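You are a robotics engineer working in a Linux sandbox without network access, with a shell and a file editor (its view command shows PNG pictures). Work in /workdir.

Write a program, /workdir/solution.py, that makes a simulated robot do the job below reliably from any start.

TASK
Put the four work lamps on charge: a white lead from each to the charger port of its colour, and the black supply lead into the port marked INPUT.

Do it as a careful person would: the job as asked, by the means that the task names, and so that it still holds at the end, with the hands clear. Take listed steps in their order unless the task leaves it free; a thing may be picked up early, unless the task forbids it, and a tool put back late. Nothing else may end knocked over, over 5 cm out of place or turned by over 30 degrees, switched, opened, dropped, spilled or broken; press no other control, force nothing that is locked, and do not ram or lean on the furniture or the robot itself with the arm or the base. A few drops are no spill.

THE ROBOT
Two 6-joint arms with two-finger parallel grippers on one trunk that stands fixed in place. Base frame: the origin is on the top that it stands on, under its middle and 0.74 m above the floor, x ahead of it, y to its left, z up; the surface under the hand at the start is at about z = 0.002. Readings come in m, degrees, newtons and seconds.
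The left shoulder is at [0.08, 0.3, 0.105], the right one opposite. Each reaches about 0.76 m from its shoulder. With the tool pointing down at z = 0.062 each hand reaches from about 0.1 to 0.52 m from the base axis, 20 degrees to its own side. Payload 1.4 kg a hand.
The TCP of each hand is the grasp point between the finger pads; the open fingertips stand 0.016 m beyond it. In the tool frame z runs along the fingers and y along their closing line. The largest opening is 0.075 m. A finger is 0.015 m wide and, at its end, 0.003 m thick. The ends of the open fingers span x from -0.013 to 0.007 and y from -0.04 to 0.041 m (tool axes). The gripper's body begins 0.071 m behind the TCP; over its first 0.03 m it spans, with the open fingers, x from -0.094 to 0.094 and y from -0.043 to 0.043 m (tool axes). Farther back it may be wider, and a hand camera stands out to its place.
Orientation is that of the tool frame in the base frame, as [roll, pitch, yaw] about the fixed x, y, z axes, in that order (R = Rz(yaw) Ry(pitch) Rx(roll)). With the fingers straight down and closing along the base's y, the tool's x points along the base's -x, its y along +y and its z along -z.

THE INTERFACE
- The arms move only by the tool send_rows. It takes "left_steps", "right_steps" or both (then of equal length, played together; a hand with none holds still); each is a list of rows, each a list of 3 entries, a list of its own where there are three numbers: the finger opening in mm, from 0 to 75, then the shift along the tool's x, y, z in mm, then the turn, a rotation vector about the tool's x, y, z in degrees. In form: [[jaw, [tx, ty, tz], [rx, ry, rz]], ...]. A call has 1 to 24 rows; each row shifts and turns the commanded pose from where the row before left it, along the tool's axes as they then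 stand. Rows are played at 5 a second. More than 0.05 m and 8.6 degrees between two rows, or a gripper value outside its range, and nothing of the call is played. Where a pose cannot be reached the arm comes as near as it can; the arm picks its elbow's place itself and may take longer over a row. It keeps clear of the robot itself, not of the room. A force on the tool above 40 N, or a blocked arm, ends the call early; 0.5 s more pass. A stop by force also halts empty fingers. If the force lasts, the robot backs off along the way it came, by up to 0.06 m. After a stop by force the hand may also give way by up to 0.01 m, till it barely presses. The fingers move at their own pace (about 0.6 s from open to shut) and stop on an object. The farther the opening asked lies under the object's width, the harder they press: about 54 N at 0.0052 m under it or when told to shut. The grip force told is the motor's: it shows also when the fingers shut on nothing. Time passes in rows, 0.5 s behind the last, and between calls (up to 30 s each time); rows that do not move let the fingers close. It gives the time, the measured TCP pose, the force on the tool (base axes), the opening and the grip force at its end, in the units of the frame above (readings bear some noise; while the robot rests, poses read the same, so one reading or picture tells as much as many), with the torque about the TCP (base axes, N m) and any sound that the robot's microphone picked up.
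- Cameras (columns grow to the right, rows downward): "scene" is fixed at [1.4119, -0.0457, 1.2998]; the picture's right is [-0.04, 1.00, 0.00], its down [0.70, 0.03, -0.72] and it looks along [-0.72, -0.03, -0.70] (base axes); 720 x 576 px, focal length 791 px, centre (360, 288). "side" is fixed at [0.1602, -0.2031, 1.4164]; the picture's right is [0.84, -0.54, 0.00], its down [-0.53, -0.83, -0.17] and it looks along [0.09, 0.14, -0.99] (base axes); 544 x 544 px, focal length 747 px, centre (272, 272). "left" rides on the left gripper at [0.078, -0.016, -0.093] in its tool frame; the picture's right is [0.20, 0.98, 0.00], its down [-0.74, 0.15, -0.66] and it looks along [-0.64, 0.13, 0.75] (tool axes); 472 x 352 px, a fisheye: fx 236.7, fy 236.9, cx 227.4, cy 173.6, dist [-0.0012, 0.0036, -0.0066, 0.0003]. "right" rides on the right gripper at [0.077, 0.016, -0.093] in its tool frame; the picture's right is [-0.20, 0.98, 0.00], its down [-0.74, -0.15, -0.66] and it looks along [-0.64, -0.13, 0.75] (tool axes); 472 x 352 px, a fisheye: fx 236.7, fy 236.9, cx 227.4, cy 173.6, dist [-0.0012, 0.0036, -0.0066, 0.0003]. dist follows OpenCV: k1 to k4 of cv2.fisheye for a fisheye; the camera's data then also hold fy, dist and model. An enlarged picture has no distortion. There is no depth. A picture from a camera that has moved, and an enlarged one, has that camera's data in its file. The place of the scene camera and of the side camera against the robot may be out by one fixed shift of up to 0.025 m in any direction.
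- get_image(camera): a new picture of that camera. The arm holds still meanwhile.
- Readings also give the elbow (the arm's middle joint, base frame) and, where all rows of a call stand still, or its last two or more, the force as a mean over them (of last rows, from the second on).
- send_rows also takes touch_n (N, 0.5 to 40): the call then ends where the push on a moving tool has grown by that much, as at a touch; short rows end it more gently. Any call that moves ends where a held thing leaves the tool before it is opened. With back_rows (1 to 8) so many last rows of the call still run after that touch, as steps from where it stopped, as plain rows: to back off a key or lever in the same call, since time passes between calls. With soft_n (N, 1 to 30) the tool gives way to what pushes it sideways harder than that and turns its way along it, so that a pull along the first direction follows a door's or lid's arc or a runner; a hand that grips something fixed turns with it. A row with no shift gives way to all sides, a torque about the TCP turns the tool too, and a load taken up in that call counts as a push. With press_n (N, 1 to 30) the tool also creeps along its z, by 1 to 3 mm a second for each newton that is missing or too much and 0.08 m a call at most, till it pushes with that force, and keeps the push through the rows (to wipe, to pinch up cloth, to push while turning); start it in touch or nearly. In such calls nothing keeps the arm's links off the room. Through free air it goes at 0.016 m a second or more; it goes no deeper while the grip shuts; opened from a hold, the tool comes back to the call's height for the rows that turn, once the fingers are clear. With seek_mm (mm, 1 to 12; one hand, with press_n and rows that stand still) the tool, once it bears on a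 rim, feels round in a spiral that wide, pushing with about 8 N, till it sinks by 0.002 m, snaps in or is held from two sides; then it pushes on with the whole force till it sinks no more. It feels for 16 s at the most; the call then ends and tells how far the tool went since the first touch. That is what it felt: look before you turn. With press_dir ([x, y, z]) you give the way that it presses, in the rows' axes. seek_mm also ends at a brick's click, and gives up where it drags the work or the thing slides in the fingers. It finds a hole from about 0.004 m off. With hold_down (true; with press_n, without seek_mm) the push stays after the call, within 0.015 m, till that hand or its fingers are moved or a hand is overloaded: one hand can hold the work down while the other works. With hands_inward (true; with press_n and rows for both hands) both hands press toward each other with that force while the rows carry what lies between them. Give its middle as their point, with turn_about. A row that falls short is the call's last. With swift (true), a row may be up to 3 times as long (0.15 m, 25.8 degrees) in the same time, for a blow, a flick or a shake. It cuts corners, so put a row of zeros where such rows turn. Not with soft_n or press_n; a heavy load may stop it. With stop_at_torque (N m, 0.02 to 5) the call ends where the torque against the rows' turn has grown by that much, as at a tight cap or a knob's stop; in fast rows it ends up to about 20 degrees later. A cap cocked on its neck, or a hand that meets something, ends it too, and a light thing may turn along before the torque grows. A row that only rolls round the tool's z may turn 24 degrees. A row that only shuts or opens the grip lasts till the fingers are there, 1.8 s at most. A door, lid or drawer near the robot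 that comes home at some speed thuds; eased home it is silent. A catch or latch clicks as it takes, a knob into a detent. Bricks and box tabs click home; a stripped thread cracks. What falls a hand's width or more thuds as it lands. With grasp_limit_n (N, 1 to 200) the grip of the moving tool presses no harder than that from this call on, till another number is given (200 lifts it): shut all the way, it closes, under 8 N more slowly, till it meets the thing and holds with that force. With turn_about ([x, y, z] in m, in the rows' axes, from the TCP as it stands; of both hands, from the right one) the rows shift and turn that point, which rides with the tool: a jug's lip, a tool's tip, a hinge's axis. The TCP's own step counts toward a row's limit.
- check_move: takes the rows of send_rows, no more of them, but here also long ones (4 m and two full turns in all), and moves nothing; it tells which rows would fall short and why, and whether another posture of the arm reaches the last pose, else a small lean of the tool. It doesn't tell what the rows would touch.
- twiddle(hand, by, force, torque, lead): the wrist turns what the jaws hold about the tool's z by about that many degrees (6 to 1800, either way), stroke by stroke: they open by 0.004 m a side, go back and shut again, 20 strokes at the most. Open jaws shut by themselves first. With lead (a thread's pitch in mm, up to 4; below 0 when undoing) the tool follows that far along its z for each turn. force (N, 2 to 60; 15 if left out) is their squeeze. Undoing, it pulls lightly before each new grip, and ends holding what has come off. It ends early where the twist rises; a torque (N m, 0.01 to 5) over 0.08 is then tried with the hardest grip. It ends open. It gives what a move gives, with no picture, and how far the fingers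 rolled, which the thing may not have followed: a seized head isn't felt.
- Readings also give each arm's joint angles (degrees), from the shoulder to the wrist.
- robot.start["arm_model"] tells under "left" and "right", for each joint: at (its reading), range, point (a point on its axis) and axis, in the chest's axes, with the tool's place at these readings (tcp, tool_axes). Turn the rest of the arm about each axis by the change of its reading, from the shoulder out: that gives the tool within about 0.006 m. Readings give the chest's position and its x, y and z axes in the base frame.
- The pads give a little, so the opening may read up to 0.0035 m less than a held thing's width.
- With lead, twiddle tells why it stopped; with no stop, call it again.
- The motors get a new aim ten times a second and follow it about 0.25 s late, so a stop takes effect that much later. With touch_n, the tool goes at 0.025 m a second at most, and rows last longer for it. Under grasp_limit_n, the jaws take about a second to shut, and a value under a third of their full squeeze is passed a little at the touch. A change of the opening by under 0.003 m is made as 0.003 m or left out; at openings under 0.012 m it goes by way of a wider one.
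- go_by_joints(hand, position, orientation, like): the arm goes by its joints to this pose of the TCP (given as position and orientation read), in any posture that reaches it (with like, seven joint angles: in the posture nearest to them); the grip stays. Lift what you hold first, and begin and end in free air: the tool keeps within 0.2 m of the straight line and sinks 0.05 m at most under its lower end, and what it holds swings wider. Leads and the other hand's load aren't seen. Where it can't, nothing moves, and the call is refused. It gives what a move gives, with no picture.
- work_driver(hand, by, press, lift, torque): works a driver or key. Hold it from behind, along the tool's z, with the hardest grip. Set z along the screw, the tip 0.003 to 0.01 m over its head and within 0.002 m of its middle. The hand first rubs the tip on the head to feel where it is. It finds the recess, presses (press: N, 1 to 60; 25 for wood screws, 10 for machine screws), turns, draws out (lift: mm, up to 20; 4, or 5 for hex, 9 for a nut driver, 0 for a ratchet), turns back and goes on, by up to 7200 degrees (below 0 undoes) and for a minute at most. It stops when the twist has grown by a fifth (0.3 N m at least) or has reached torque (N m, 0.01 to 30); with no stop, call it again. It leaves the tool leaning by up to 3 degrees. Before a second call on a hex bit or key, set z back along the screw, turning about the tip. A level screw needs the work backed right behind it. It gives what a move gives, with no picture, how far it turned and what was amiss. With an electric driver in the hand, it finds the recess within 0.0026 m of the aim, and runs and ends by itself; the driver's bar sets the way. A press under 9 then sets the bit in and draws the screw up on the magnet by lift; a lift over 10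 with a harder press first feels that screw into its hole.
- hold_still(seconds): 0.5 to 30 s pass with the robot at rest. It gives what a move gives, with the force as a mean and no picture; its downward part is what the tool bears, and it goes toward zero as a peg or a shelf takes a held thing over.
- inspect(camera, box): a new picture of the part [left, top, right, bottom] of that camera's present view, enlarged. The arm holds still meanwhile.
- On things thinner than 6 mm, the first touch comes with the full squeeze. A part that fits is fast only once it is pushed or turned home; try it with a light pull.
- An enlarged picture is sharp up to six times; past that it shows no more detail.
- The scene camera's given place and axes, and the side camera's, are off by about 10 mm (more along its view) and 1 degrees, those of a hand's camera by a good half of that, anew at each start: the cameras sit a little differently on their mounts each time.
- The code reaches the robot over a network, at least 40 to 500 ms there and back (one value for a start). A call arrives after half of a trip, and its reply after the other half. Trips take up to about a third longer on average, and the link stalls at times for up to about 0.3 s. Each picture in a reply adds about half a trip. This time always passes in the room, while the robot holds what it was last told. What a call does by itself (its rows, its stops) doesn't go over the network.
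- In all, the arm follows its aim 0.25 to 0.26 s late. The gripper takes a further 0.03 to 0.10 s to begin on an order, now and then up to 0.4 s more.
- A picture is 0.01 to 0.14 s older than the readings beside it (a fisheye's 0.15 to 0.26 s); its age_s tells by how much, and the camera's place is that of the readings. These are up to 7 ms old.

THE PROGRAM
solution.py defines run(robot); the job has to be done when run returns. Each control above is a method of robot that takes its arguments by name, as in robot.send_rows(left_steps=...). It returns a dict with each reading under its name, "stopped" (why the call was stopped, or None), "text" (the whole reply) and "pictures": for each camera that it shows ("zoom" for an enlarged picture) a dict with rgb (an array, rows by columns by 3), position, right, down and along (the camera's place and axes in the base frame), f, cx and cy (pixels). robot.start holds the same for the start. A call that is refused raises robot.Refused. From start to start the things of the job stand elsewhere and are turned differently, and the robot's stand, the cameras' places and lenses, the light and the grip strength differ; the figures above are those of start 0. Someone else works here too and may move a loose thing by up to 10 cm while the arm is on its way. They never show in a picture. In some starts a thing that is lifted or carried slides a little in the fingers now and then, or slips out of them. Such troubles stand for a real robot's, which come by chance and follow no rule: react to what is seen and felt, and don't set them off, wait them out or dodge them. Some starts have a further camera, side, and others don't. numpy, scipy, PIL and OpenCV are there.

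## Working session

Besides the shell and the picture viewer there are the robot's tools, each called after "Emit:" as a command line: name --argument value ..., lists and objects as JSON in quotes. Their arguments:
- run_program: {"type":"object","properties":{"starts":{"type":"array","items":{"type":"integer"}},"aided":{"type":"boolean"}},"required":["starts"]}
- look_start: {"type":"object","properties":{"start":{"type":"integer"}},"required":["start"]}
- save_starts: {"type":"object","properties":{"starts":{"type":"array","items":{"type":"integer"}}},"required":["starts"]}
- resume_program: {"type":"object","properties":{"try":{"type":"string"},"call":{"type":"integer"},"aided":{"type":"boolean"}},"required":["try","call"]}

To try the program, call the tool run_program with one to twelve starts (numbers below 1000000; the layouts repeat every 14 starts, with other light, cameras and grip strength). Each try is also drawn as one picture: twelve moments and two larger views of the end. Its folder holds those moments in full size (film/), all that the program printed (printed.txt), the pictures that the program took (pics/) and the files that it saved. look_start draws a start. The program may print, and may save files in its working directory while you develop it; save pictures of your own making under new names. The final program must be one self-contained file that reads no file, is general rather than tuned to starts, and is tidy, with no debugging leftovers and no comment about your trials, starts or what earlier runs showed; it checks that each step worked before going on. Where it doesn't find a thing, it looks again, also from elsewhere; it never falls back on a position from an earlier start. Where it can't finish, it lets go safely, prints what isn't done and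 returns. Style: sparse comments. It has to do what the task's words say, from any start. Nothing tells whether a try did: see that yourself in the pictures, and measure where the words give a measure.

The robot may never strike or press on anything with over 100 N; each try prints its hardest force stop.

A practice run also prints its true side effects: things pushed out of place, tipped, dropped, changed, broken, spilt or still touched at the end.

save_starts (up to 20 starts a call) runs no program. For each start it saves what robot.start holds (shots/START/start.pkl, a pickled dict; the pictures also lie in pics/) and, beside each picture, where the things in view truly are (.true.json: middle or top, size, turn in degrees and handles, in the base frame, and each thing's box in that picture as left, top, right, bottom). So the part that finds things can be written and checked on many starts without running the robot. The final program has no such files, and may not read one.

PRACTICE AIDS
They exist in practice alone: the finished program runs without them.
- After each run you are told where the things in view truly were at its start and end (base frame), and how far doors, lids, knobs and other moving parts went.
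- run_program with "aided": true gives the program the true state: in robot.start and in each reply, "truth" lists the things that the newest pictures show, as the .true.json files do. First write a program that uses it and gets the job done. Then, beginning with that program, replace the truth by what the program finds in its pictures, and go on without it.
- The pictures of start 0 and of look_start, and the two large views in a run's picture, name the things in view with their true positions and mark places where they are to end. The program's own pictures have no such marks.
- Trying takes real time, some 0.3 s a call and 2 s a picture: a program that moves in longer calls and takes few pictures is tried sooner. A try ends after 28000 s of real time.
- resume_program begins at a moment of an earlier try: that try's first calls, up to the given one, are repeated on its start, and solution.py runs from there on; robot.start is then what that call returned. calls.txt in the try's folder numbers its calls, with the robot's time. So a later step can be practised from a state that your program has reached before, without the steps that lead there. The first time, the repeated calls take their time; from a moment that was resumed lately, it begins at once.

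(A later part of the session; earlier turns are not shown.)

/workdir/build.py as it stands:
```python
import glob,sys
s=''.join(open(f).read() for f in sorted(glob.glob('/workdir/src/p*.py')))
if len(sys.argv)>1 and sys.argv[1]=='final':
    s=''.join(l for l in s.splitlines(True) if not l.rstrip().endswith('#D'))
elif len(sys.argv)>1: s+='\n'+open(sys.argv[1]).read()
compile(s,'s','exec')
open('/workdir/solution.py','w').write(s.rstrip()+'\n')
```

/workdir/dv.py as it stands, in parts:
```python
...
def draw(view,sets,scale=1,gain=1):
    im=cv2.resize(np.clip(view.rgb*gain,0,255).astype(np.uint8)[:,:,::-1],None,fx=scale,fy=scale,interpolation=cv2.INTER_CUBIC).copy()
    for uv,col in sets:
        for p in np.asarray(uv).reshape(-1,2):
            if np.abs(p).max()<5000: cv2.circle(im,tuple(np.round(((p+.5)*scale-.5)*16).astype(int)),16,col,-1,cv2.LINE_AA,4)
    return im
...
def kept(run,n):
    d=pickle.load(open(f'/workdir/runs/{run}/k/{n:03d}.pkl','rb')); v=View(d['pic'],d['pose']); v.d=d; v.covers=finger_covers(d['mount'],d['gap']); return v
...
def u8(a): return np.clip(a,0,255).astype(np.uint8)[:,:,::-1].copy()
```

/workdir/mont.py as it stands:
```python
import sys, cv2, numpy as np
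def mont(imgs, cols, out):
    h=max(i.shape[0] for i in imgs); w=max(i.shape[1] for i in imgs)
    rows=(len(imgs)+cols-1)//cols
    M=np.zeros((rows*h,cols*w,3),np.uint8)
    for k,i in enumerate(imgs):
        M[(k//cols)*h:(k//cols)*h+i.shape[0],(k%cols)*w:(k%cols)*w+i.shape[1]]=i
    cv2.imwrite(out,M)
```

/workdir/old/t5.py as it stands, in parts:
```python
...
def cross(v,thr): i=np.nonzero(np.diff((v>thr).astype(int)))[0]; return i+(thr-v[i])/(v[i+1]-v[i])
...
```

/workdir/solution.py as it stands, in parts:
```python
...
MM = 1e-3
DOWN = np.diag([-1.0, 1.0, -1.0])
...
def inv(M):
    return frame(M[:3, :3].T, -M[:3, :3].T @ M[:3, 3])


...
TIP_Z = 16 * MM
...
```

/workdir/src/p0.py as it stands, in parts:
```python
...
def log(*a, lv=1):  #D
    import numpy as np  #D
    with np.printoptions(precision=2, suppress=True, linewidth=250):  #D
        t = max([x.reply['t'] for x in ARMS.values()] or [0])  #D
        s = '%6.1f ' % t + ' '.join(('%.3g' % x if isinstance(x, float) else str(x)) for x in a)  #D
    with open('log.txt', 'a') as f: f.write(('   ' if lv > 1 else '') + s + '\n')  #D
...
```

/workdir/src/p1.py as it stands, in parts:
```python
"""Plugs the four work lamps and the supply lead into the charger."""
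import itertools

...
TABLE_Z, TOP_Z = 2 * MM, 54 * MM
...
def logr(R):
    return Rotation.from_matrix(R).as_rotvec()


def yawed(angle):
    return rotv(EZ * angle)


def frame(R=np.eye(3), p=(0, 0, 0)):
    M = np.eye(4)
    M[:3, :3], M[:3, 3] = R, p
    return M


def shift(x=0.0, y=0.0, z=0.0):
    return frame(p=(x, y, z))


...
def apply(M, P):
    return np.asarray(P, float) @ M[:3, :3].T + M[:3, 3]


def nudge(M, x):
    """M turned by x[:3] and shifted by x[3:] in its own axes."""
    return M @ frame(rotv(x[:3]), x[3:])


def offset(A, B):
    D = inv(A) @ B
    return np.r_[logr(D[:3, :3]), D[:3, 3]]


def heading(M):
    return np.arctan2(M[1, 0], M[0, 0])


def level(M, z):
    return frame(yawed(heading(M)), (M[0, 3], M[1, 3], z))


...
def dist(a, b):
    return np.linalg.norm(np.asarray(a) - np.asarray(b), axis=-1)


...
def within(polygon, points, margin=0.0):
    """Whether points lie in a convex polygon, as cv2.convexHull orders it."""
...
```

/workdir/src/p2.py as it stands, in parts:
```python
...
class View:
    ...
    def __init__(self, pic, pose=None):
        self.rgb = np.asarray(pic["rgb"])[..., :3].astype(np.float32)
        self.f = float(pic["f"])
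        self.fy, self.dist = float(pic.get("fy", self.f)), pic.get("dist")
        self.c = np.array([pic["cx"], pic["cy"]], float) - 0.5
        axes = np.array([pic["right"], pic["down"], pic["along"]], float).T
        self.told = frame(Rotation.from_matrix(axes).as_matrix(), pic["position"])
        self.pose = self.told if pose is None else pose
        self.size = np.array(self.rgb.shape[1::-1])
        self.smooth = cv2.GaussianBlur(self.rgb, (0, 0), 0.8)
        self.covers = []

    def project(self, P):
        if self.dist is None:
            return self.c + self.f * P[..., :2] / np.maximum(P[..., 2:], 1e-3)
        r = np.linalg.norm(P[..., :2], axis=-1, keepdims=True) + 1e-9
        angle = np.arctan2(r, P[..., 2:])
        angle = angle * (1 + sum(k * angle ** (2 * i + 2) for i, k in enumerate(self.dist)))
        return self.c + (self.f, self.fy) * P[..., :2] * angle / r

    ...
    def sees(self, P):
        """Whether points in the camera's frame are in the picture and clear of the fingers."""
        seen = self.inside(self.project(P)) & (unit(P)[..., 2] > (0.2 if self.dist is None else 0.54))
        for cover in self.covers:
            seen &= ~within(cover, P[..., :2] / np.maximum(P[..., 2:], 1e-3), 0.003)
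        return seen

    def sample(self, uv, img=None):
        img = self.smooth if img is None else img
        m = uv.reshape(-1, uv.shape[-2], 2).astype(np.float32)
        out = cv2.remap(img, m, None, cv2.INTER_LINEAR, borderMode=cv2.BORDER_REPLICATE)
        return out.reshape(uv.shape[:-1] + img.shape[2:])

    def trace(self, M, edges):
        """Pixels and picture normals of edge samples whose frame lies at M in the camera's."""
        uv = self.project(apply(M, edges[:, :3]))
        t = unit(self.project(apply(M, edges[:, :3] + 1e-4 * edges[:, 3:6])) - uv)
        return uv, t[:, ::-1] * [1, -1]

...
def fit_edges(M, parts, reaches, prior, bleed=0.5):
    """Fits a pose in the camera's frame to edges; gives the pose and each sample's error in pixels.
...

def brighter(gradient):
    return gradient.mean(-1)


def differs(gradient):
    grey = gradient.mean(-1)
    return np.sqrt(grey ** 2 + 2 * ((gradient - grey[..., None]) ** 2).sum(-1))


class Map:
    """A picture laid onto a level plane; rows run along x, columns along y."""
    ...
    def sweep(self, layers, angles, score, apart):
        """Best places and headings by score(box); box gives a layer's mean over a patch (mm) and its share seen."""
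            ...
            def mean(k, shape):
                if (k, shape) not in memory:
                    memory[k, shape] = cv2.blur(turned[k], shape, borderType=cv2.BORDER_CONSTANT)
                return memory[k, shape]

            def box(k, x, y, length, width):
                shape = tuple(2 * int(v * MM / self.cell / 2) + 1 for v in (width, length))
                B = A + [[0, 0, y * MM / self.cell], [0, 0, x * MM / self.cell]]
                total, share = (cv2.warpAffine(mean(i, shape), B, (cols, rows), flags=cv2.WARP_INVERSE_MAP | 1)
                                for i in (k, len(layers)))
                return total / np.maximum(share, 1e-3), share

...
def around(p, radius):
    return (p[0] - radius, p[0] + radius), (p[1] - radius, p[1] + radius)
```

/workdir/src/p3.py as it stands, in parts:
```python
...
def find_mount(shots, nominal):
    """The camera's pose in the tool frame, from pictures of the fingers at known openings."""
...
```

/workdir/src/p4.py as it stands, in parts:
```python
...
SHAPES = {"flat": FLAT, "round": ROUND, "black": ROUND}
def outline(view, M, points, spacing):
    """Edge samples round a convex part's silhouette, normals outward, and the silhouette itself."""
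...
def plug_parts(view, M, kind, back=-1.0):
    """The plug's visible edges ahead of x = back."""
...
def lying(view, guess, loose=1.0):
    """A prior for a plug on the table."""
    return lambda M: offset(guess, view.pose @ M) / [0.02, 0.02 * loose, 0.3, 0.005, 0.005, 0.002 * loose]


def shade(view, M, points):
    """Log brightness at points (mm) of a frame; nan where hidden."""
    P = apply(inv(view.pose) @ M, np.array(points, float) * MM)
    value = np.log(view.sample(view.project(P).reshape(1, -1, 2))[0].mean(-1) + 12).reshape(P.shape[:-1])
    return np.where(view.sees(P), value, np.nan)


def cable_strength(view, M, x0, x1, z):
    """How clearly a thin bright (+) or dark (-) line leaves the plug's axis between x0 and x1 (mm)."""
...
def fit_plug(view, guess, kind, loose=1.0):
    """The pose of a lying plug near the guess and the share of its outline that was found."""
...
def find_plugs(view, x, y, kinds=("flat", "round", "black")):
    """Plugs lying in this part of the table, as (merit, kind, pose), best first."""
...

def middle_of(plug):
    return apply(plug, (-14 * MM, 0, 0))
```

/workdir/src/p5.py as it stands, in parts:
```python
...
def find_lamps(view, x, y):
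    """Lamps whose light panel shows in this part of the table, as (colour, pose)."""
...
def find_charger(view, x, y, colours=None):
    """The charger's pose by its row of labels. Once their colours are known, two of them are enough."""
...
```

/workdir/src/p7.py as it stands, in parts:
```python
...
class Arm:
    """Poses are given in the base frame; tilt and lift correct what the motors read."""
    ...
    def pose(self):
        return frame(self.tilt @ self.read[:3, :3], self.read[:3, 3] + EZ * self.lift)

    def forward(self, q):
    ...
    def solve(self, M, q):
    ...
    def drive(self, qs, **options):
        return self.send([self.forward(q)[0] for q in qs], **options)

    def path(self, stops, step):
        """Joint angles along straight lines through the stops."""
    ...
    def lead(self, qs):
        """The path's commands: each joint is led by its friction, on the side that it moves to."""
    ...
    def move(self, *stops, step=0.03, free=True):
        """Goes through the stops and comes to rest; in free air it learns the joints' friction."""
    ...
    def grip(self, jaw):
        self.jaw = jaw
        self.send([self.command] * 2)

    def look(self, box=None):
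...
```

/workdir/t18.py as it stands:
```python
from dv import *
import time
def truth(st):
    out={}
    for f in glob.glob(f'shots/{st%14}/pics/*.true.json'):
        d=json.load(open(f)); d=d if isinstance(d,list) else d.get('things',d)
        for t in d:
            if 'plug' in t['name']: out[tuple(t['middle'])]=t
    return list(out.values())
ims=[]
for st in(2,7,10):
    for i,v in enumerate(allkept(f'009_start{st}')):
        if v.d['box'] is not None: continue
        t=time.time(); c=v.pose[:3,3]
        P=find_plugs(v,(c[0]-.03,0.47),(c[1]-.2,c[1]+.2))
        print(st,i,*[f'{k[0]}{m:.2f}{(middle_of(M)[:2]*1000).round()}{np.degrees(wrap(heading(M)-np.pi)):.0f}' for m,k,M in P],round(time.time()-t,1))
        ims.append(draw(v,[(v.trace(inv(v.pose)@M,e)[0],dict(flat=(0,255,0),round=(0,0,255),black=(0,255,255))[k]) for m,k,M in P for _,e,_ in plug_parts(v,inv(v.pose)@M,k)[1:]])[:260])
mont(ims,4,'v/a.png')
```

View /workdir/v/a.png

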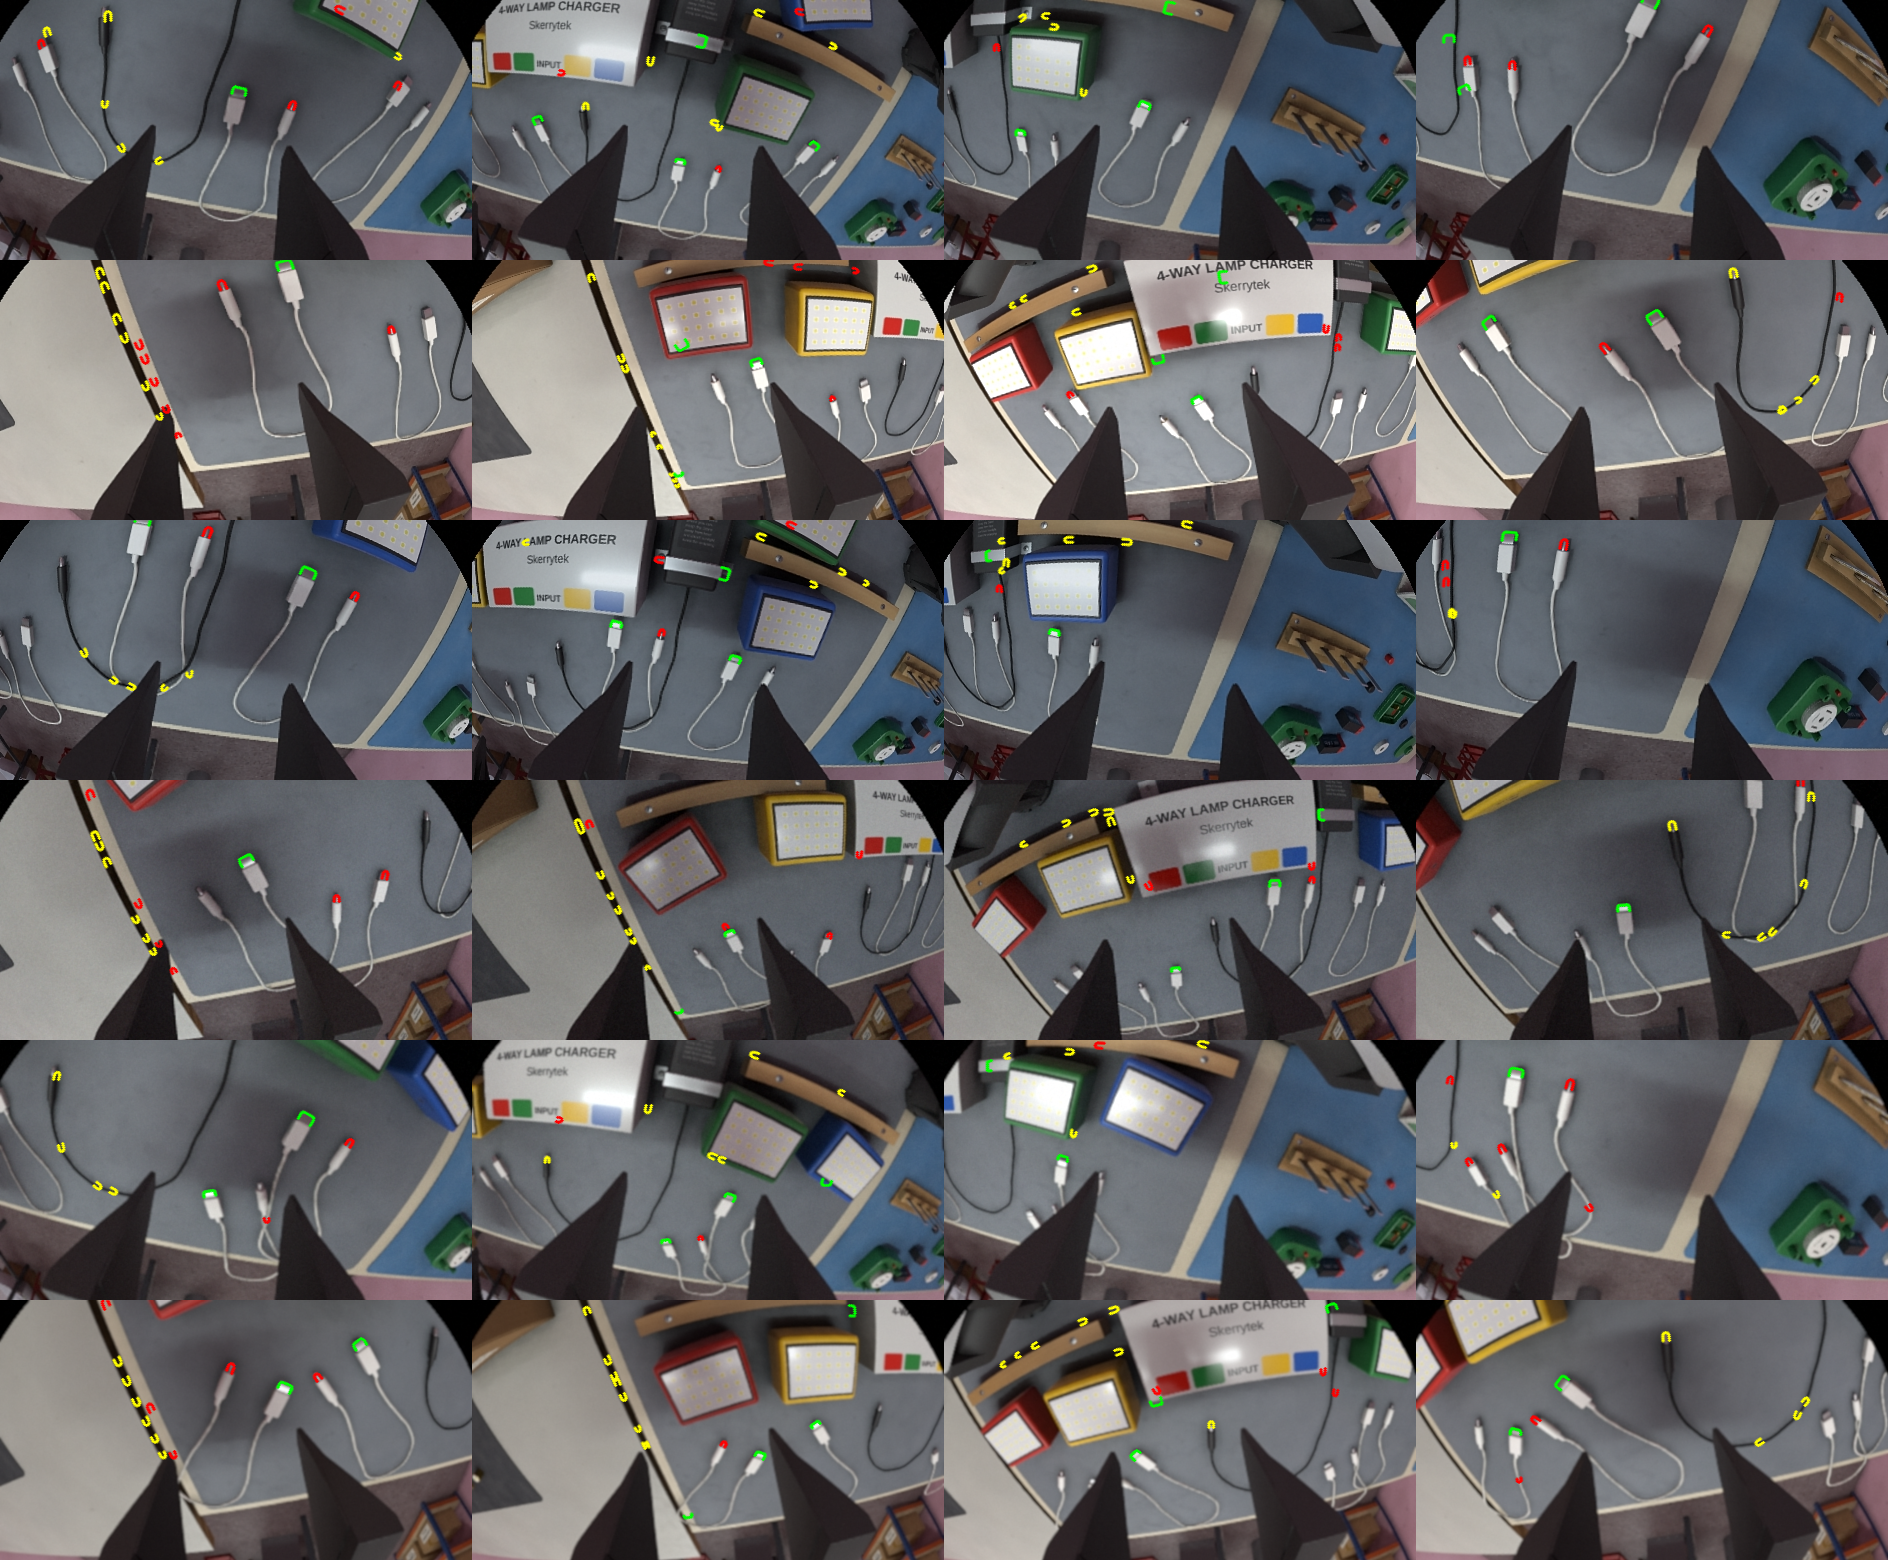

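```bash
cd /workdir; cat >> src/p4.py <<'E'
HELD = frame(np.diag([1.0, -1.0, -1.0]))
GRIP_BACK = 17 * MM


def usual_hold(kind):
    """Where a plug sits in the tool frame when it was pinched with the fingertips on the table."""
    return shift(GRIP_BACK, 0, TIP_Z - SHAPES[kind].height / 2) @ HELD


def fit_held(view, mount, kind, guess, spread):
    """The pose of a held plug in the tool frame, and the share of its edges that was found."""
    eye = inv(mount)

    def parts(M):
        return plug_parts(view, M, kind, max(-12 * MM, 11 * MM - (mount @ M)[0, 3]))

    def prior(M):
        return offset(guess, mount @ M) / [0.01, 0.04, 0.012, 0.006, 0.0003, spread]

    fits = []
    for dx in np.arange(-9, 9.1, 1.5) * MM:
        M, error = fit_edges(eye @ shift(dx) @ guess, parts, (10, 6), prior, 0.3)
        fits.append(((error < 1.5).mean(), M))
    M, error = fit_edges(max(fits, key=lambda fit: fit[0])[1], parts, (5, 3, 3), prior, 0.3)
    return mount @ M, (error < 1.2).mean()


E
cat > e2.py <<'E'
def S6(x): return np.r_[np.degrees(x[:3]),x[3:]/MM]
LAMP_BOX=[110,0,400,60]; CH_BOX=[70,0,400,150]
def calib(a,s):
    a.move(frame(DOWN,(0.33,s*0.2,0.08))); shots=[]
    for jaw in(66,20):
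        a.grip(jaw); shots.append((a.look([140,100,320,215]),a.gap))
    a.mount,q=find_mount(shots,a.nominal); log('mount',S6(offset(a.nominal,a.mount)),q)
def boxat(a,P,half):
    c=apply(inv(a.mount),P); r=np.hypot(c[0],c[1]); uv=np.array([227.4,173.6])+236.8*c[:2]/r*np.arctan2(r,c[2])
    return [*(uv-half),*(uv+half)]
def pick(a,kind,mid,yaw):
    plug=frame(yawed(np.radians(yaw)+np.pi),(*mid,TABLE_Z+SHAPES[kind].height/2))@shift(14*MM)
    a.jaw=44
    a.move(shift(z=0.07)@plug@inv(usual_hold(kind)),shift(z=0.035)@plug@inv(usual_hold(kind)))
    v=a.look(boxat(a,apply(inv(a.pose),middle_of(plug)),65))
    P=find_plugs(v,*around(middle_of(plug),0.035),[kind]); log('found',[(m,k) for m,k,_ in P])
    plug,share=fit_plug(v,P[0][2],kind,2.0); log('plug',plug[:3,3]/MM,np.degrees(logr(plug[:3,:3]@yawed(-heading(plug)))),np.degrees(heading(plug)),share)
    plug=level(plug,plug[2,3]); g=plug@inv(usual_hold(kind))
    a.jaw=32; a.move(shift(z=0.012)@g); a.move(shift(z=-0.005)@g,free=False,step=0.01)
    log('down',S6(offset(g,a.pose)),a.force)
    v=a.look(boxat(a,apply(usual_hold(kind),(-.005,0,0)),50))
    p2,share=fit_plug(v,plug,kind,3.0); log('pre',S6(offset(np.eye(4),inv(a.pose)@p2@HELD)),share)
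    a.grip(0); log('gap',a.gap,S6(offset(g,a.pose)))
    a.move(shift(z=0.04)@g)
    return held(a,kind,usual_hold(kind))
def held(a,kind,guess):
    v=a.look(boxat(a,apply(usual_hold(kind),(0.001,0,0)),40))
    H,share=fit_held(v,a.mount,kind,guess,0.003); log('held',kind,S6(offset(np.eye(4),H@HELD)),share,'tip',apply(H,(SHAPES[kind].reach,0,0))/MM)
    return H
def site(a,what,guess):
    if what=='lamp':
        v=a.look(LAMP_BOX); L=find_lamps(v,*around(guess[:3,3],0.07)); M=min(L,key=lambda l:dist(l[1][:3,3],guess[:3,3]))[1]
        return M,M@LAMP_PORT
    v=a.look(CH_BOX); M,_=find_charger(v,(guess[0,3]-.05,guess[0,3]+.05),(guess[1,3]-.1,guess[1,3]+.1),['red','green','yellow','blue'])
    return M,M@shift(y=what*MM)@CHARGER_PORT
def rel(a,port,H,kind): return S6(offset(port,a.pose@H@shift(SHAPES[kind].reach)))
def insert(a,kind,H,what,guess):
    port=guess@(LAMP_PORT if what=='lamp' else shift(y=what*MM)@CHARGER_PORT); L=SHAPES[kind].reach
    def at(d): return port@shift(d*MM-L)@inv(H)
    a.move(shift(z=0.03)@at(-35),at(-28))
    for d in(-16,-9,-3):
        guess,port=site(a,what,guess); log('rel',rel(a,port,H,kind),'site',guess[:3,3]/MM)
        if d==-9: H=held(a,kind,H)
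        a.move(at(d),step=0.006)
    guess,port=site(a,what,guess); log('rel',rel(a,port,H,kind))
    for d in(4,10,16,22,28,34,40):
        try: a.move(at(d),step=0.004,free=False) if 0 else a.drive((lambda c:c+c[-1:])(a.lead(a.path([at(d)],0.02))[0][-1:]*2))
        except Stuck: pass
        qc=a.solve(a.command,a.q)[0]; J=a.forward(a.q)[1]
        guess,p2=site(a,what,guess)
        log('push',d,'cam',rel(a,p2,H,kind),'read',rel(a,port,H,kind)[3:],'F',a.force,'dq',np.degrees(qc-a.q),'tau',J.T@np.r_[a.force,a.reply[a.side+'_torque']],[l for l in a.reply['text'].split('\n') if 'sound' in l.lower() or 'click' in l.lower()])
        if a.lost or np.linalg.norm(a.force)>28: break
    a.move(a.pose,free=False); guess,port=site(a,what,guess); log('relaxed',rel(a,port,H,kind),a.force)
    a.grip(SHAPES[kind].width/MM+8); a.move(shift(z=0.03)@a.pose,shift(0.05,0,0.04)@a.pose); a.look([110,0,400,80])
def run(robot):
    a=Arm(robot,'right'); calib(a,-1)
    ch=frame(p=(0.2066,-0.115,TOP_Z))
    H=pick(a,'black',(0.295,-0.095),6); insert(a,'black',H,0,ch)
    H=pick(a,'round',(0.346,-0.214),22); insert(a,'round',H,'lamp',frame(p=(0.207,-0.248,TOP_Z)))
    a.move(frame(DOWN,(0.33,-0.2,0.1))); a.look([100,0,370,130])
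    H=pick(a,'flat',(0.326,-0.164),22); insert(a,'flat',H,32,ch)
    a.move(frame(DOWN,(0.33,-0.4,0.1)))
E
python build.py e2.py
```

```text
(no output)
```

Emit:
run_program --starts '[2]'

```text
start 2: the program crashed; ended at 8 s after 7 calls; force stops 0; side effects: none; picture: runs/010_start2/film.png
truly, at the start (base frame, m): white lead middle [0.391, -0.332, 0.004]; white flat plug middle [0.283, -0.324, 0.007], turned 100.0 degrees; white round plug middle [0.292, -0.377, 0.007], turned 100.0 degrees; white lead middle [0.434, -0.149, 0.004]; white flat plug middle [0.326, -0.164, 0.007], turned 112.0 degrees; white round plug middle [0.346, -0.214, 0.007], turned 112.0 degrees; white lead middle [0.455, 0.071, 0.004]; white flat plug middle [0.351, 0.04, 0.007], turned 92.0 degrees; white round plug middle [0.348, 0.094, 0.007], turned 92.0 degrees; white lead middle [0.382, 0.21, 0.004]; white flat plug middle [0.273, 0.203, 0.007], turned 79.0 degrees; white round plug middle [0.283, 0.256, 0.007], turned 79.0 degrees; black supply lead middle [0.348, -0.025, 0.004]; black round plug middle [0.295, -0.095, 0.007], turned 96.0 degrees; lantern deck middle [0.382, 0.468, 0.028], turned 82.0 degrees; led board middle [0.211, 0.382, 0.043], turned 90.0 degrees
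truly, at the end (base frame, m): white lead middle [0.391, -0.332, 0.004]; white flat plug middle [0.283, -0.324, 0.007], turned 100.0 degrees; white round plug middle [0.292, -0.377, 0.007], turned 100.0 degrees; white lead middle [0.434, -0.149, 0.004]; white flat plug middle [0.326, -0.164, 0.007], turned 112.0 degrees; white round plug middle [0.346, -0.214, 0.007], turned 112.0 degrees; white lead middle [0.455, 0.071, 0.004]; white flat plug middle [0.351, 0.04, 0.007], turned 92.0 degrees; white round plug middle [0.348, 0.094, 0.007], turned 92.0 degrees; white lead middle [0.382, 0.21, 0.004]; white flat plug middle [0.273, 0.203, 0.007], turned 79.0 degrees; white round plug middle [0.283, 0.256, 0.007], turned 79.0 degrees; black supply lead middle [0.348, -0.025, 0.004]; black round plug middle [0.295, -0.095, 0.007], turned 96.0 degrees; yellow work lamp middle [0.207, -0.249, 0.028], turned 87.0 degrees; lantern deck middle [0.382, 0.468, 0.028], turned 82.0 degrees
Traceback (most recent call last):
  File "solution.py", line 805, in run
    H=pick(a,'black',(0.295,-0.095),6); insert(a,'black',H,0,ch)
  File "solution.py", line 764, in pick
    plug,share=fit_plug(v,P[0][2],kind,2.0); log('plug',plug[:3,3]/MM,np.degrees(logr(plug[:3,:3]@yawed(-heading(plug)))),np.degrees(heading(plug)),share)
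                          ~^^^
IndexError: list index out of range
```

```bash
cd /workdir; cat runs/010_start2/log.txt | cut -c1-150; cat > t19.py <<'E'
from dv import *
v=kept('010_start2',2)
top=Map(v,*around((0.295,-0.095),0.035),.008,.00025)
mont([u8(v.rgb),u8(top.rgb*top.seen[...,None])],2,'v/a.png')
E
python t19.py
```

```text
      0.0 move right [ 330. -200.   80.] err [-0.1 -0.3  0.1] [-0.1   0.12 -0.14  0.21 -0.06  0.1 ] [ 17.15 -12.62  26.49 -14.97   0.51  16.95]
      3.4 pic 0 right <module>/run/calib
      4.8 pic 1 right <module>/run/calib
   4.8 mount [-0.12 -0.3   0.17 -1.96  4.09  2.15] 0.967
      7.7 move right [297.98 -94.69  53.  ] err [-1.98  1.49  0.2 ] [ 0.24 -0.11  0.13  0.04 -0.27  0.44] [19.17  5.74 -1.18 -4.72  0.16 12.97]
      7.7 pic 2 right <module>/run/pick
   7.7 found []
```

View /workdir/v/a.png

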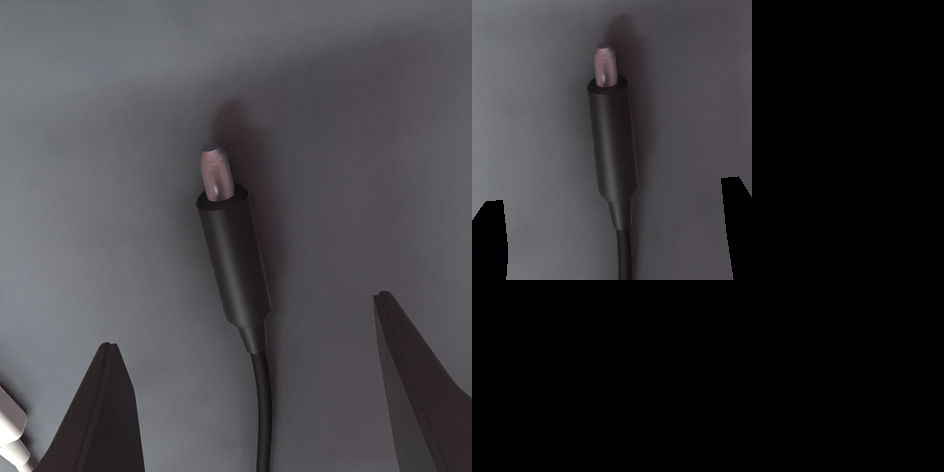

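```bash
cd /workdir; cat > t19.py <<'E'
from dv import *
import dv
v=kept('010_start2',2)
o=dv.fit_plug
def f(*a):
    M,s=o(*a); print('fit',middle_of(a[1])*1000,middle_of(M)*1000,np.degrees(heading(M)),s,cable_strength(v,M,-33,-47,-1)); R.append(M); return M,s
R=[];dv.fit_plug=f
print(find_plugs(v,*around((0.295,-0.095),0.035),['black']))
mont([draw(v,[(v.trace(inv(v.pose)@M,e)[0],(0,255,0)) for _,e,_ in plug_parts(v,inv(v.pose)@M,'black')],2,1.5)[200:800,250:650] for M in R[:4]],4,'v/a.png')
E
python t19.py
```

```text
fit [292.5 -92.5   7. ] [294.98 -93.87   4.49] 13.330611890217604 0.52 (np.float32(0.1632183), np.float32(-0.079560086))
fit [292.5 -92.5   7. ] [294.03 -93.59   6.87] -168.1272925945794 0.4418604651162791 (np.float32(0.02168708), np.float32(0.6687346))
[]
```

View /workdir/v/a.png

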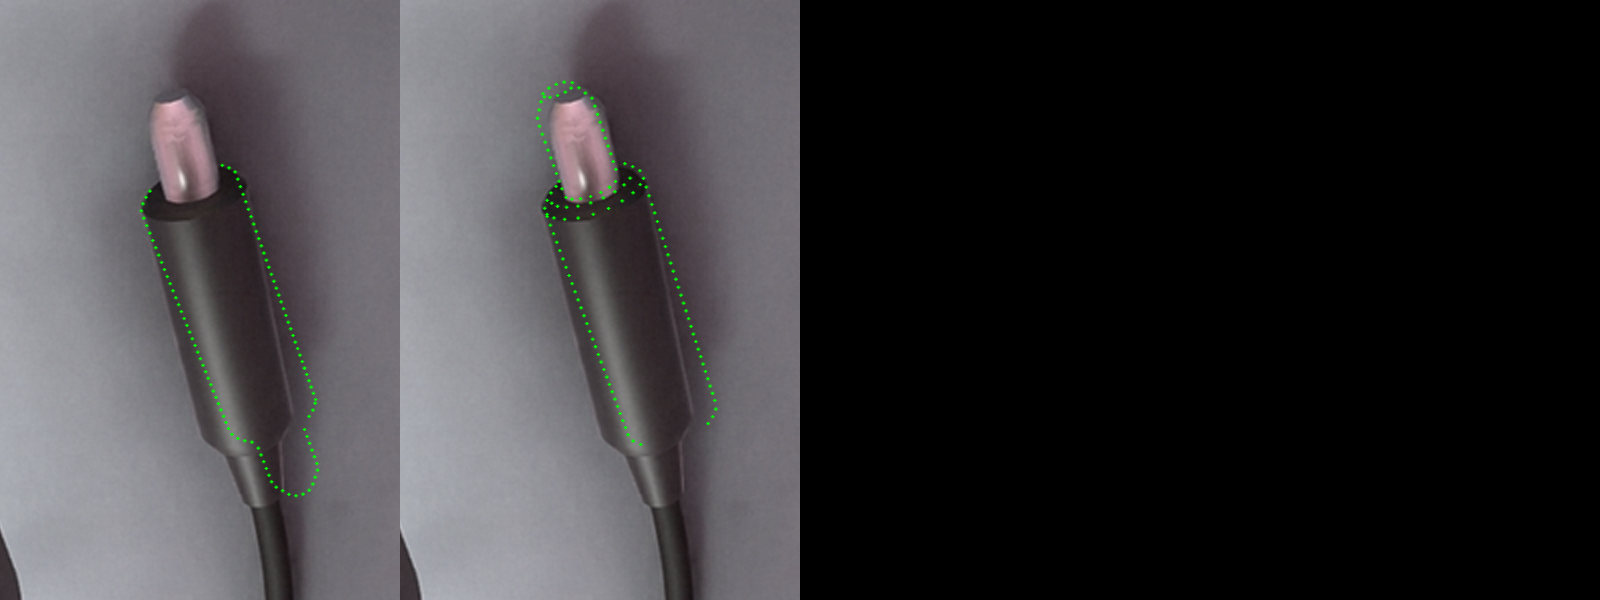

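```bash
cd /workdir; python - <<'E'
s=open('src/p2.py').read()
s=s.replace('''        self.covers = []
''','''        self.covers = []

    @functools.cached_property
    def slopes(self):
        """Colour gradients with soft shading taken out, in percent of the brightness."""
        broad = cv2.GaussianBlur(self.rgb, (0, 0), 3.5)
        fine = (self.smooth - 0.7 * broad).astype(np.float32)
        return [np.gradient(fine, axis=k) * 100 / (broad.mean(2, keepdims=True) + 30) for k in (1, 0)]
''')
s=s.replace('''def brighter(gradient):''','''def vote(view, M, edges, moves):
    """Of many small moves of a pose, the one that lays the edges best on sharp steps, and its score."""
    edges = edges[view.sees(apply(M, edges[:, :3]))]
    if not len(edges):
        return M, 0.0
    P, normal = edges[:, :3], view.trace(M, edges)[1]
    uv = view.project(apply(M, P + moves[:, None, 3:] + np.cross(moves[:, None, :3], P)))
    gradient = sum(view.sample(uv, slope) * normal[:, k, None] for k, slope in enumerate(view.slopes))
    score = np.sqrt(np.minimum(differs(gradient), 12)).mean(1)
    return nudge(M, moves[score.argmax()]), float(score.max())


def brighter(gradient):''')
open('src/p2.py','w').write(s)
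s=open('src/p1.py').read()
s=s.replace("import itertools","import functools\nimport itertools")
open('src/p1.py','w').write(s)
s=open('src/p4.py').read()
a=s.index('def shade('); b=s.index('def middle_of')
s=s[:a]+'''def spread(*limits_and_counts):
    axes = [np.linspace(-limit, limit, n) for limit, n in limits_and_counts]
    return [g.ravel() for g in np.meshgrid(*axes)]


def all_edges(parts):
    return np.vstack([edges for _, edges, _ in parts])


def fit_plug(view, guess, kind, loose=1.0):
    """The pose of a lying plug near the guess and the share of its outline that was found."""
    M = inv(view.pose) @ guess
    px = view.f / np.linalg.norm(M[:3, 3]) * MM
    n = 2 * int(np.clip(1.6 * px, 3, 7)) + 1
    along, front, rear = spread((4 * MM, n + 2), (3 * MM, n), (3 * MM, n))
    moves = np.c_[0 * along, 0 * along, (front - rear) / 0.028, along, front, 0 * along]
    M = vote(view, M, all_edges(plug_parts(view, M, kind)), moves)[0]
    reaches = np.clip(np.round(np.array([0.9, 0.7, 0.5]) * px), 2, 8)
    M, error = fit_edges(M, lambda M: plug_parts(view, M, kind), reaches, lying(view, guess, loose), 0.3)
    return view.pose @ M, (error < max(0.5, 0.25 * px)).sum() / max(len(error), 30)


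def likeness(view, plug, kind):
    """How far the patches round a fitted plug look as they should: body and tail stand out, the rest is table."""
    shape, M = SHAPES[kind], inv(view.pose) @ plug
    x, y = np.meshgrid(np.arange(-48.0, 25), np.arange(-16.0, 17))
    P = apply(M, np.stack([x, y, 0 * x], -1) * MM)
    uv, seen, px = view.project(P), view.sees(P), view.f / np.linalg.norm(M[:3, 3]) * MM
    tone = np.log(view.sample(uv).mean(-1) + 12) * (-1 if kind == "black" else 1)
    hull, tip = (outline(view, M, points, 9.0)[1] for points in (shape.body, shape.tip))
    out = ~within(hull, uv, 1.2 * px) & ~within(tip, uv, 1.5 * px) & seen
    body = within(hull, uv, -1.2 * px) & ~within(tip, uv, px) & seen
    flank = out & (x > -28) & (x < 0) & within(hull, uv, 5 * px)
    if body.sum() < 100 or flank.sum() < 60:
        return -1.0
    ground, lit = np.median(tone[flank]), np.median(tone[body])
    if lit - ground < 0.1:
        return -1.0
    on = np.clip((tone - ground) / (lit - ground) * 2 - 0.5, 0, 1)

    def share(patch, otherwise):
        return on[patch].mean() if patch.sum() > 8 else otherwise

    corners = min(share(out & (x < -31) & (x > -44) & (side * y >= 4) & (side * y <= 7), 0.3) for side in (-1, 1))
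    tail = share(out & (x < -29) & (x > -38) & (np.abs(y) <= 1), 0.5)
    ahead = share(out & (x > 9) & (np.abs(y) <= 4), 0.3)
    beside = share(out & (x > 1) & (x < 9) & (np.abs(y) <= shape.width / MM / 2 + 1), 0.3)
    return share(body, 0) + 0.6 * tail - share(flank, 1) - 0.6 * (corners + ahead) - 0.3 * beside - 0.6


def find_plugs(view, x, y, kinds=("flat", "round", "black")):
    """Plugs lying in this part of the table, as (merit, kind, pose), best first."""
    top = Map(view, x, y, 8 * MM, 1.25 * MM)
    grey = np.log(top.rgb.mean(2) + 12)
    vivid = (top.rgb.max(2) - top.rgb.min(2)) / (top.rgb.max(2) + 20)
    found = []
    for kind in kinds:
        half, sign = SHAPES[kind].width / MM / 2, -1 if kind == "black" else 1

        def score(box):
            quarters = [box(0, dx, dy * (half - 2.3), 10, 3) for dx in (-7, 7) for dy in (-1, 1)]
            inner = np.min([value for value, _ in quarters], 0)
            sides = np.sort([box(0, dx, dy * (half + 5), 10, 3)[0] for dx in (-7, 7) for dy in (-1, 1)], 0)[2]
            ends = np.max([np.minimum(box(0, dx, -5.5, 5, 3)[0], box(0, dx, 5.5, 5, 3)[0]) for dx in (-23, 23)], 0)
            clear = (np.min([share for _, share in quarters], 0) > 0.9) & (box(1, 0, 0, 24, 6)[0] < 0.33)
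            return np.where(clear, inner - np.maximum(sides, ends) - 0.06, 0).astype(np.float32)

        for _, middle in top.sweep([sign * grey, vivid], np.radians(np.arange(0, 180, 9)), score, 0.01)[:10]:
            middle[2, 3] = TABLE_Z + SHAPES[kind].height / 2
            for turn in (0, np.pi):
                guess = middle @ frame(yawed(turn)) @ shift(14 * MM)
                if likeness(view, guess, kind) > -0.1:
                    M, share = fit_plug(view, guess, kind)
                    found.append((share + likeness(view, M, kind), kind, M))
    kept = []
    for item in sorted(found, key=lambda f: -f[0]):
        if item[0] > 0.8 and all(dist(middle_of(item[2]), middle_of(other[2])) > 0.011 for other in kept):
            kept.append(item)
    return kept


'''+s[b:]
a=s.index('    fits = []\n    for dx in np.arange(-9')
s=s[:a]+'''    along, down, pitch = spread((9 * MM, 91), (4 * MM, 5), (0.16, 5))
    M = eye @ guess
    M = vote(view, M, all_edges(parts(M)), np.c_[0 * along, pitch, 0 * along, along, 0 * along, down])[0]
    M, error = fit_edges(M, parts, (8, 5, 3, 3), prior, 0.3)
    return mount @ M, (error < 1.2).mean()


'''
s=s.replace("def fit_held(view, mount, kind, guess, spread):","def fit_held(view, mount, kind, guess, play):").replace("0.0003, spread]","0.0003, play]")
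open('src/p4.py','w').write(s)
E
cat > t19.py <<'E'
from dv import *
v=kept('010_start2',2)
R=find_plugs(v,*around((0.295,-0.095),0.035));print([(m,k,middle_of(M)*1000) for m,k,M in R])
E
python t19.py; python t18.py | sed 's/  */ /g' | cut -c1-200 | head -16; python build.py e2.py
```

```text
[]
2 2 f1.91[354. 44.]-2 r1.69[ 316. -160.]20 r1.60[356. 98.]-2 b1.42[ 304. -151.]19 b1.08[298. -85.]-1 b0.98[247. 169.]-100 b0.86[388. -87.]-169 b0.86[402. -82.]26 1.9
2 3 f1.66[355. 36.]-2 f1.53[290. 209.]-19 b1.41[288. -95.]2 r1.40[358. 90.]-1 b1.36[270. 88.]84 b1.29[178. 130.]-95 f1.23[174. 21.]86 f1.20[142. 31.]-95 b1.16[177. 102.]91 b1.15[252. 78.]173 f1.11[ 31
2 5 r1.52[287. 254.]-16 f1.45[273. 202.]-16 r1.40[337. 90.]-2 r1.05[329. 37.]-178 b0.91[158. 101.]97 f0.86[158. 26.]-83 b0.82[126. 270.]-93 2.6
2 7 r1.71[285. 263.]-14 f1.71[271. 211.]-15 r1.49[338. 97.]-2 r1.07[340. 42.]2 b0.95[325. 53.]11 b0.81[298. 251.]-18 2.4
2 12 f1.75[ 283. -321.]9 r1.49[ 349. -209.]21 r1.43[ 290. -375.]10 b1.42[ 364. -478.]-180 b1.09[ 262. -478.]2 b1.05[ 328. -478.]180 b1.00[ 245. -479.]0 b1.00[ 295. -478.]3 r0.93[ 239. -466.]0 r0.92[ 3
2 13 f1.62[ 284. -321.]10 r1.28[ 294. -374.]9 r1.23[ 349. -210.]21 r1.06[ 154. -243.]89 b1.05[ 203. -478.]-179 b1.05[ 165. -478.]180 b1.03[ 219. -478.]180 b1.01[ 124. -478.]180 b0.96[ 143. -478.]-180 
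2 15 f1.84[ 323. -163.]22 b1.46[290. -95.]5 r1.45[ 278. -323.]13 b1.38[ 162. -257.]89 b1.11[ 122. -306.]90 b1.10[ 122. -329.]90 f0.98[ 215. -206.]-175 b0.98[ 122. -264.]-89 b0.98[ 122. -245.]-90 f0.88
2 17 f1.90[ 324. -162.]22 b1.61[294. -93.]6 r1.58[ 345. -212.]22 r1.58[ 281. -324.]12 b1.05[ 272. -314.]14 b0.86[430. -47.]84 2.0
7 2 f1.78[291. 89.]-6 r1.72[297. 143.]-6 r1.64[278. -5.]-10 f1.60[272. -61.]-7 b1.06[ 319. -141.]-180 b0.91[430. -87.]67 2.0
7 3 f1.73[295. 88.]-5 f1.52[275. -63.]-8 b1.50[158. 129.]-87 r1.45[281. -8.]-7 b1.35[159. 105.]89 r1.28[173. 1.]89 b1.23[ 316. -144.]1 b1.08[128. 96.]86 f1.02[174. 28.]-92 b0.85[128. 196.]-90 r0.83[ 2
7 5 b1.42[157. 143.]-87 f1.41[144. 64.]92 b1.38[158. 113.]91 b1.31[157. 130.]-88 r1.26[300. 141.]-5 f1.05[292. 88.]-2 r0.92[174. 13.]-95 b0.88[373. 4.]172 b0.88[184. 38.]-70 r0.85[293. 10.]-7 b0.80[22
7 7 r1.62[295. 142.]-5 b0.99[439. 77.]42 b0.93[305. 97.]161 1.7
7 12 f1.91[ 337. -354.]17 r1.62[ 393. -269.]4 r1.47[ 358. -402.]22 r1.39[ 368. -216.]-9 b1.26[ 379. -488.]-178 b1.13[ 368. -389.]-170 r1.08[ 372. -475.]-178 b1.01[ 362. -488.]-177 b1.00[ 271. -492.]-1
7 13 f1.68[ 335. -354.]17 r1.38[ 357. -402.]22 b1.18[ 280. -492.]-177 b1.03[ 207. -495.]-178 b0.98[ 117. -499.]-177 b0.98[ 225. -494.]3 b0.94[ 178. -496.]-177 b0.94[ 148. -498.]-178 b0.94[ 264. -492.]
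7 15 b1.72[ 313. -138.]2 f1.68[ 391. -204.]-7 r1.53[278. -6.]-4 f1.51[273. -57.]-3 b1.20[ 212. -225.]179 r1.15[ 416. -263.]3 b1.05[ 137. -323.]-90 b0.98[ 135. -265.]-88 r0.97[219. -8.]-176 b0.95[ 136.
7 17 b1.70[ 312. -142.]2 f1.66[ 387. -207.]-8 r1.59[272. -11.]-3 r1.41[ 350. -354.]16 f1.20[268. -64.]-5 2.0
```

Emit:
run_program --starts '[2]'

```text
start 2: the program crashed; ended at 8 s after 7 calls; force stops 0; side effects: none; picture: runs/011_start2/film.png
truly, at the start (base frame, m): white lead middle [0.391, -0.332, 0.004]; white flat plug middle [0.283, -0.324, 0.007], turned 100.0 degrees; white round plug middle [0.292, -0.377, 0.007], turned 100.0 degrees; white lead middle [0.434, -0.149, 0.004]; white flat plug middle [0.326, -0.164, 0.007], turned 112.0 degrees; white round plug middle [0.346, -0.214, 0.007], turned 112.0 degrees; white lead middle [0.455, 0.071, 0.004]; white flat plug middle [0.351, 0.04, 0.007], turned 92.0 degrees; white round plug middle [0.348, 0.094, 0.007], turned 92.0 degrees; white lead middle [0.382, 0.21, 0.004]; white flat plug middle [0.273, 0.203, 0.007], turned 79.0 degrees; white round plug middle [0.283, 0.256, 0.007], turned 79.0 degrees; black supply lead middle [0.348, -0.025, 0.004]; black round plug middle [0.295, -0.095, 0.007], turned 96.0 degrees; lantern deck middle [0.382, 0.468, 0.028], turned 82.0 degrees; led board middle [0.211, 0.382, 0.043], turned 90.0 degrees
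truly, at the end (base frame, m): white lead middle [0.391, -0.332, 0.004]; white flat plug middle [0.283, -0.324, 0.007], turned 100.0 degrees; white round plug middle [0.292, -0.377, 0.007], turned 100.0 degrees; white lead middle [0.434, -0.149, 0.004]; white flat plug middle [0.326, -0.164, 0.007], turned 112.0 degrees; white round plug middle [0.346, -0.214, 0.007], turned 112.0 degrees; white lead middle [0.455, 0.071, 0.004]; white flat plug middle [0.351, 0.04, 0.007], turned 92.0 degrees; white round plug middle [0.348, 0.094, 0.007], turned 92.0 degrees; white lead middle [0.382, 0.21, 0.004]; white flat plug middle [0.273, 0.203, 0.007], turned 79.0 degrees; white round plug middle [0.283, 0.256, 0.007], turned 79.0 degrees; black supply lead middle [0.348, -0.025, 0.004]; black round plug middle [0.295, -0.095, 0.007], turned 96.0 degrees; yellow work lamp middle [0.207, -0.249, 0.028], turned 87.0 degrees; lantern deck middle [0.382, 0.468, 0.028], turned 82.0 degrees
Traceback (most recent call last):
  File "solution.py", line 845, in run
    H=pick(a,'black',(0.295,-0.095),6); insert(a,'black',H,0,ch)
  File "solution.py", line 804, in pick
    plug,share=fit_plug(v,P[0][2],kind,2.0); log('plug',plug[:3,3]/MM,np.degrees(logr(plug[:3,:3]@yawed(-heading(plug)))),np.degrees(heading(plug)),share)
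                          ~^^^
IndexError: list index out of range
```

```bash
cd /workdir; python - <<'E'
s=open('src/p4.py').read()
s=s.replace("ground, lit = np.median(tone[flank]), np.median(tone[body])","ground, lit = np.percentile(tone[flank], 30), np.median(tone[body])")
s=s.replace("if likeness(view, guess, kind) > -0.1:","if likeness(view, guess, kind) > -0.6:").replace("item[0] > 0.8 and","item[0] > 0.5 and")
open('src/p4.py','w').write(s)
E
cat >> t19.py <<'E'
mont([draw(v,[(v.trace(inv(v.pose)@M,e)[0],(0,255,0)) for _,e,_ in plug_parts(v,inv(v.pose)@M,'black')],2,1.5)[200:800,250:650] for m,k,M in R[:4]],4,'v/a.png')
E
python t19.py;python build.py e2.py
```

```text
[]Traceback (most recent call last):
  File "/workdir/t19.py", line 4, in <module>
    mont([draw(v,[(v.trace(inv(v.pose)@M,e)[0],(0,255,0)) for _,e,_ in plug_parts(v,inv(v.pose)@M,'black')],2,1.5)[200:800,250:650] for m,k,M in R[:4]],4,'v/a.png')
    ~~~~^^^^^^^^^^^^^^^^^^^^^^^^^^^^^^^^^^^^^^^^^^^^^^^^^^^^^^^^^^^^^^^^^^^^^^^^^^^^^^^^^^^^^^^^^^^^^^^^^^^^^^^^^^^^^^^^^^^^^^^^^^^^^^^^^^^^^^^^^^^^^^^^^^^^^^^^^^^^
  File "/workdir/mont.py", line 3, in mont
    h=max(i.shape[0] for i in imgs); w=max(i.shape[1] for i in imgs)
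ValueError: max() iterable argument is empty
```

```bash
cd /workdir; cat > t19.py <<'E'
from dv import *
import dv
v=kept('010_start2',2)
o=dv.likeness
R=[]
def f(v,M,k):
    r=o(v,M,k); print(k,middle_of(M)*1000,np.degrees(heading(M)).round(),r); R.append(M); return r
dv.likeness=f
find_plugs(v,*around((0.295,-0.095),0.035),['black'])
M,s=fit_plug(v,R[1],'black'); print(s,o(v,M,'black'))
top=Map(v,*around((0.295,-0.095),0.035),.008,.001); print(top.rgb.mean(2)[35,20:55].round())
mont([draw(v,[(v.trace(inv(v.pose)@M,e)[0],(0,255,0)) for _,e,_ in plug_parts(v,inv(v.pose)@M,'black')],2,1.5)[200:800,250:650]],1,'v/a.png')
E
python t19.py
```

```text
black [291.25 -91.25   7.  ] 0.0 0.1098035
black [293.69 -93.78   6.96] 1.0 0.05276221
black [291.25 -91.25   7.  ] 180.0 0.6314621
black [295.9  -94.28   5.46] -180.0 -0.19045344
0.9292929292929293 -0.64866847
[100.  99.  97.  92.  89.  86.  82.  77.  73.  68.  67.  41.  49.  73.  68.  46.  35.  30.  29.  27.  34.  36.  42.  49.  53.  59.  66.  72.  74.  76.  77.  78.  77.  76.  78.]
```

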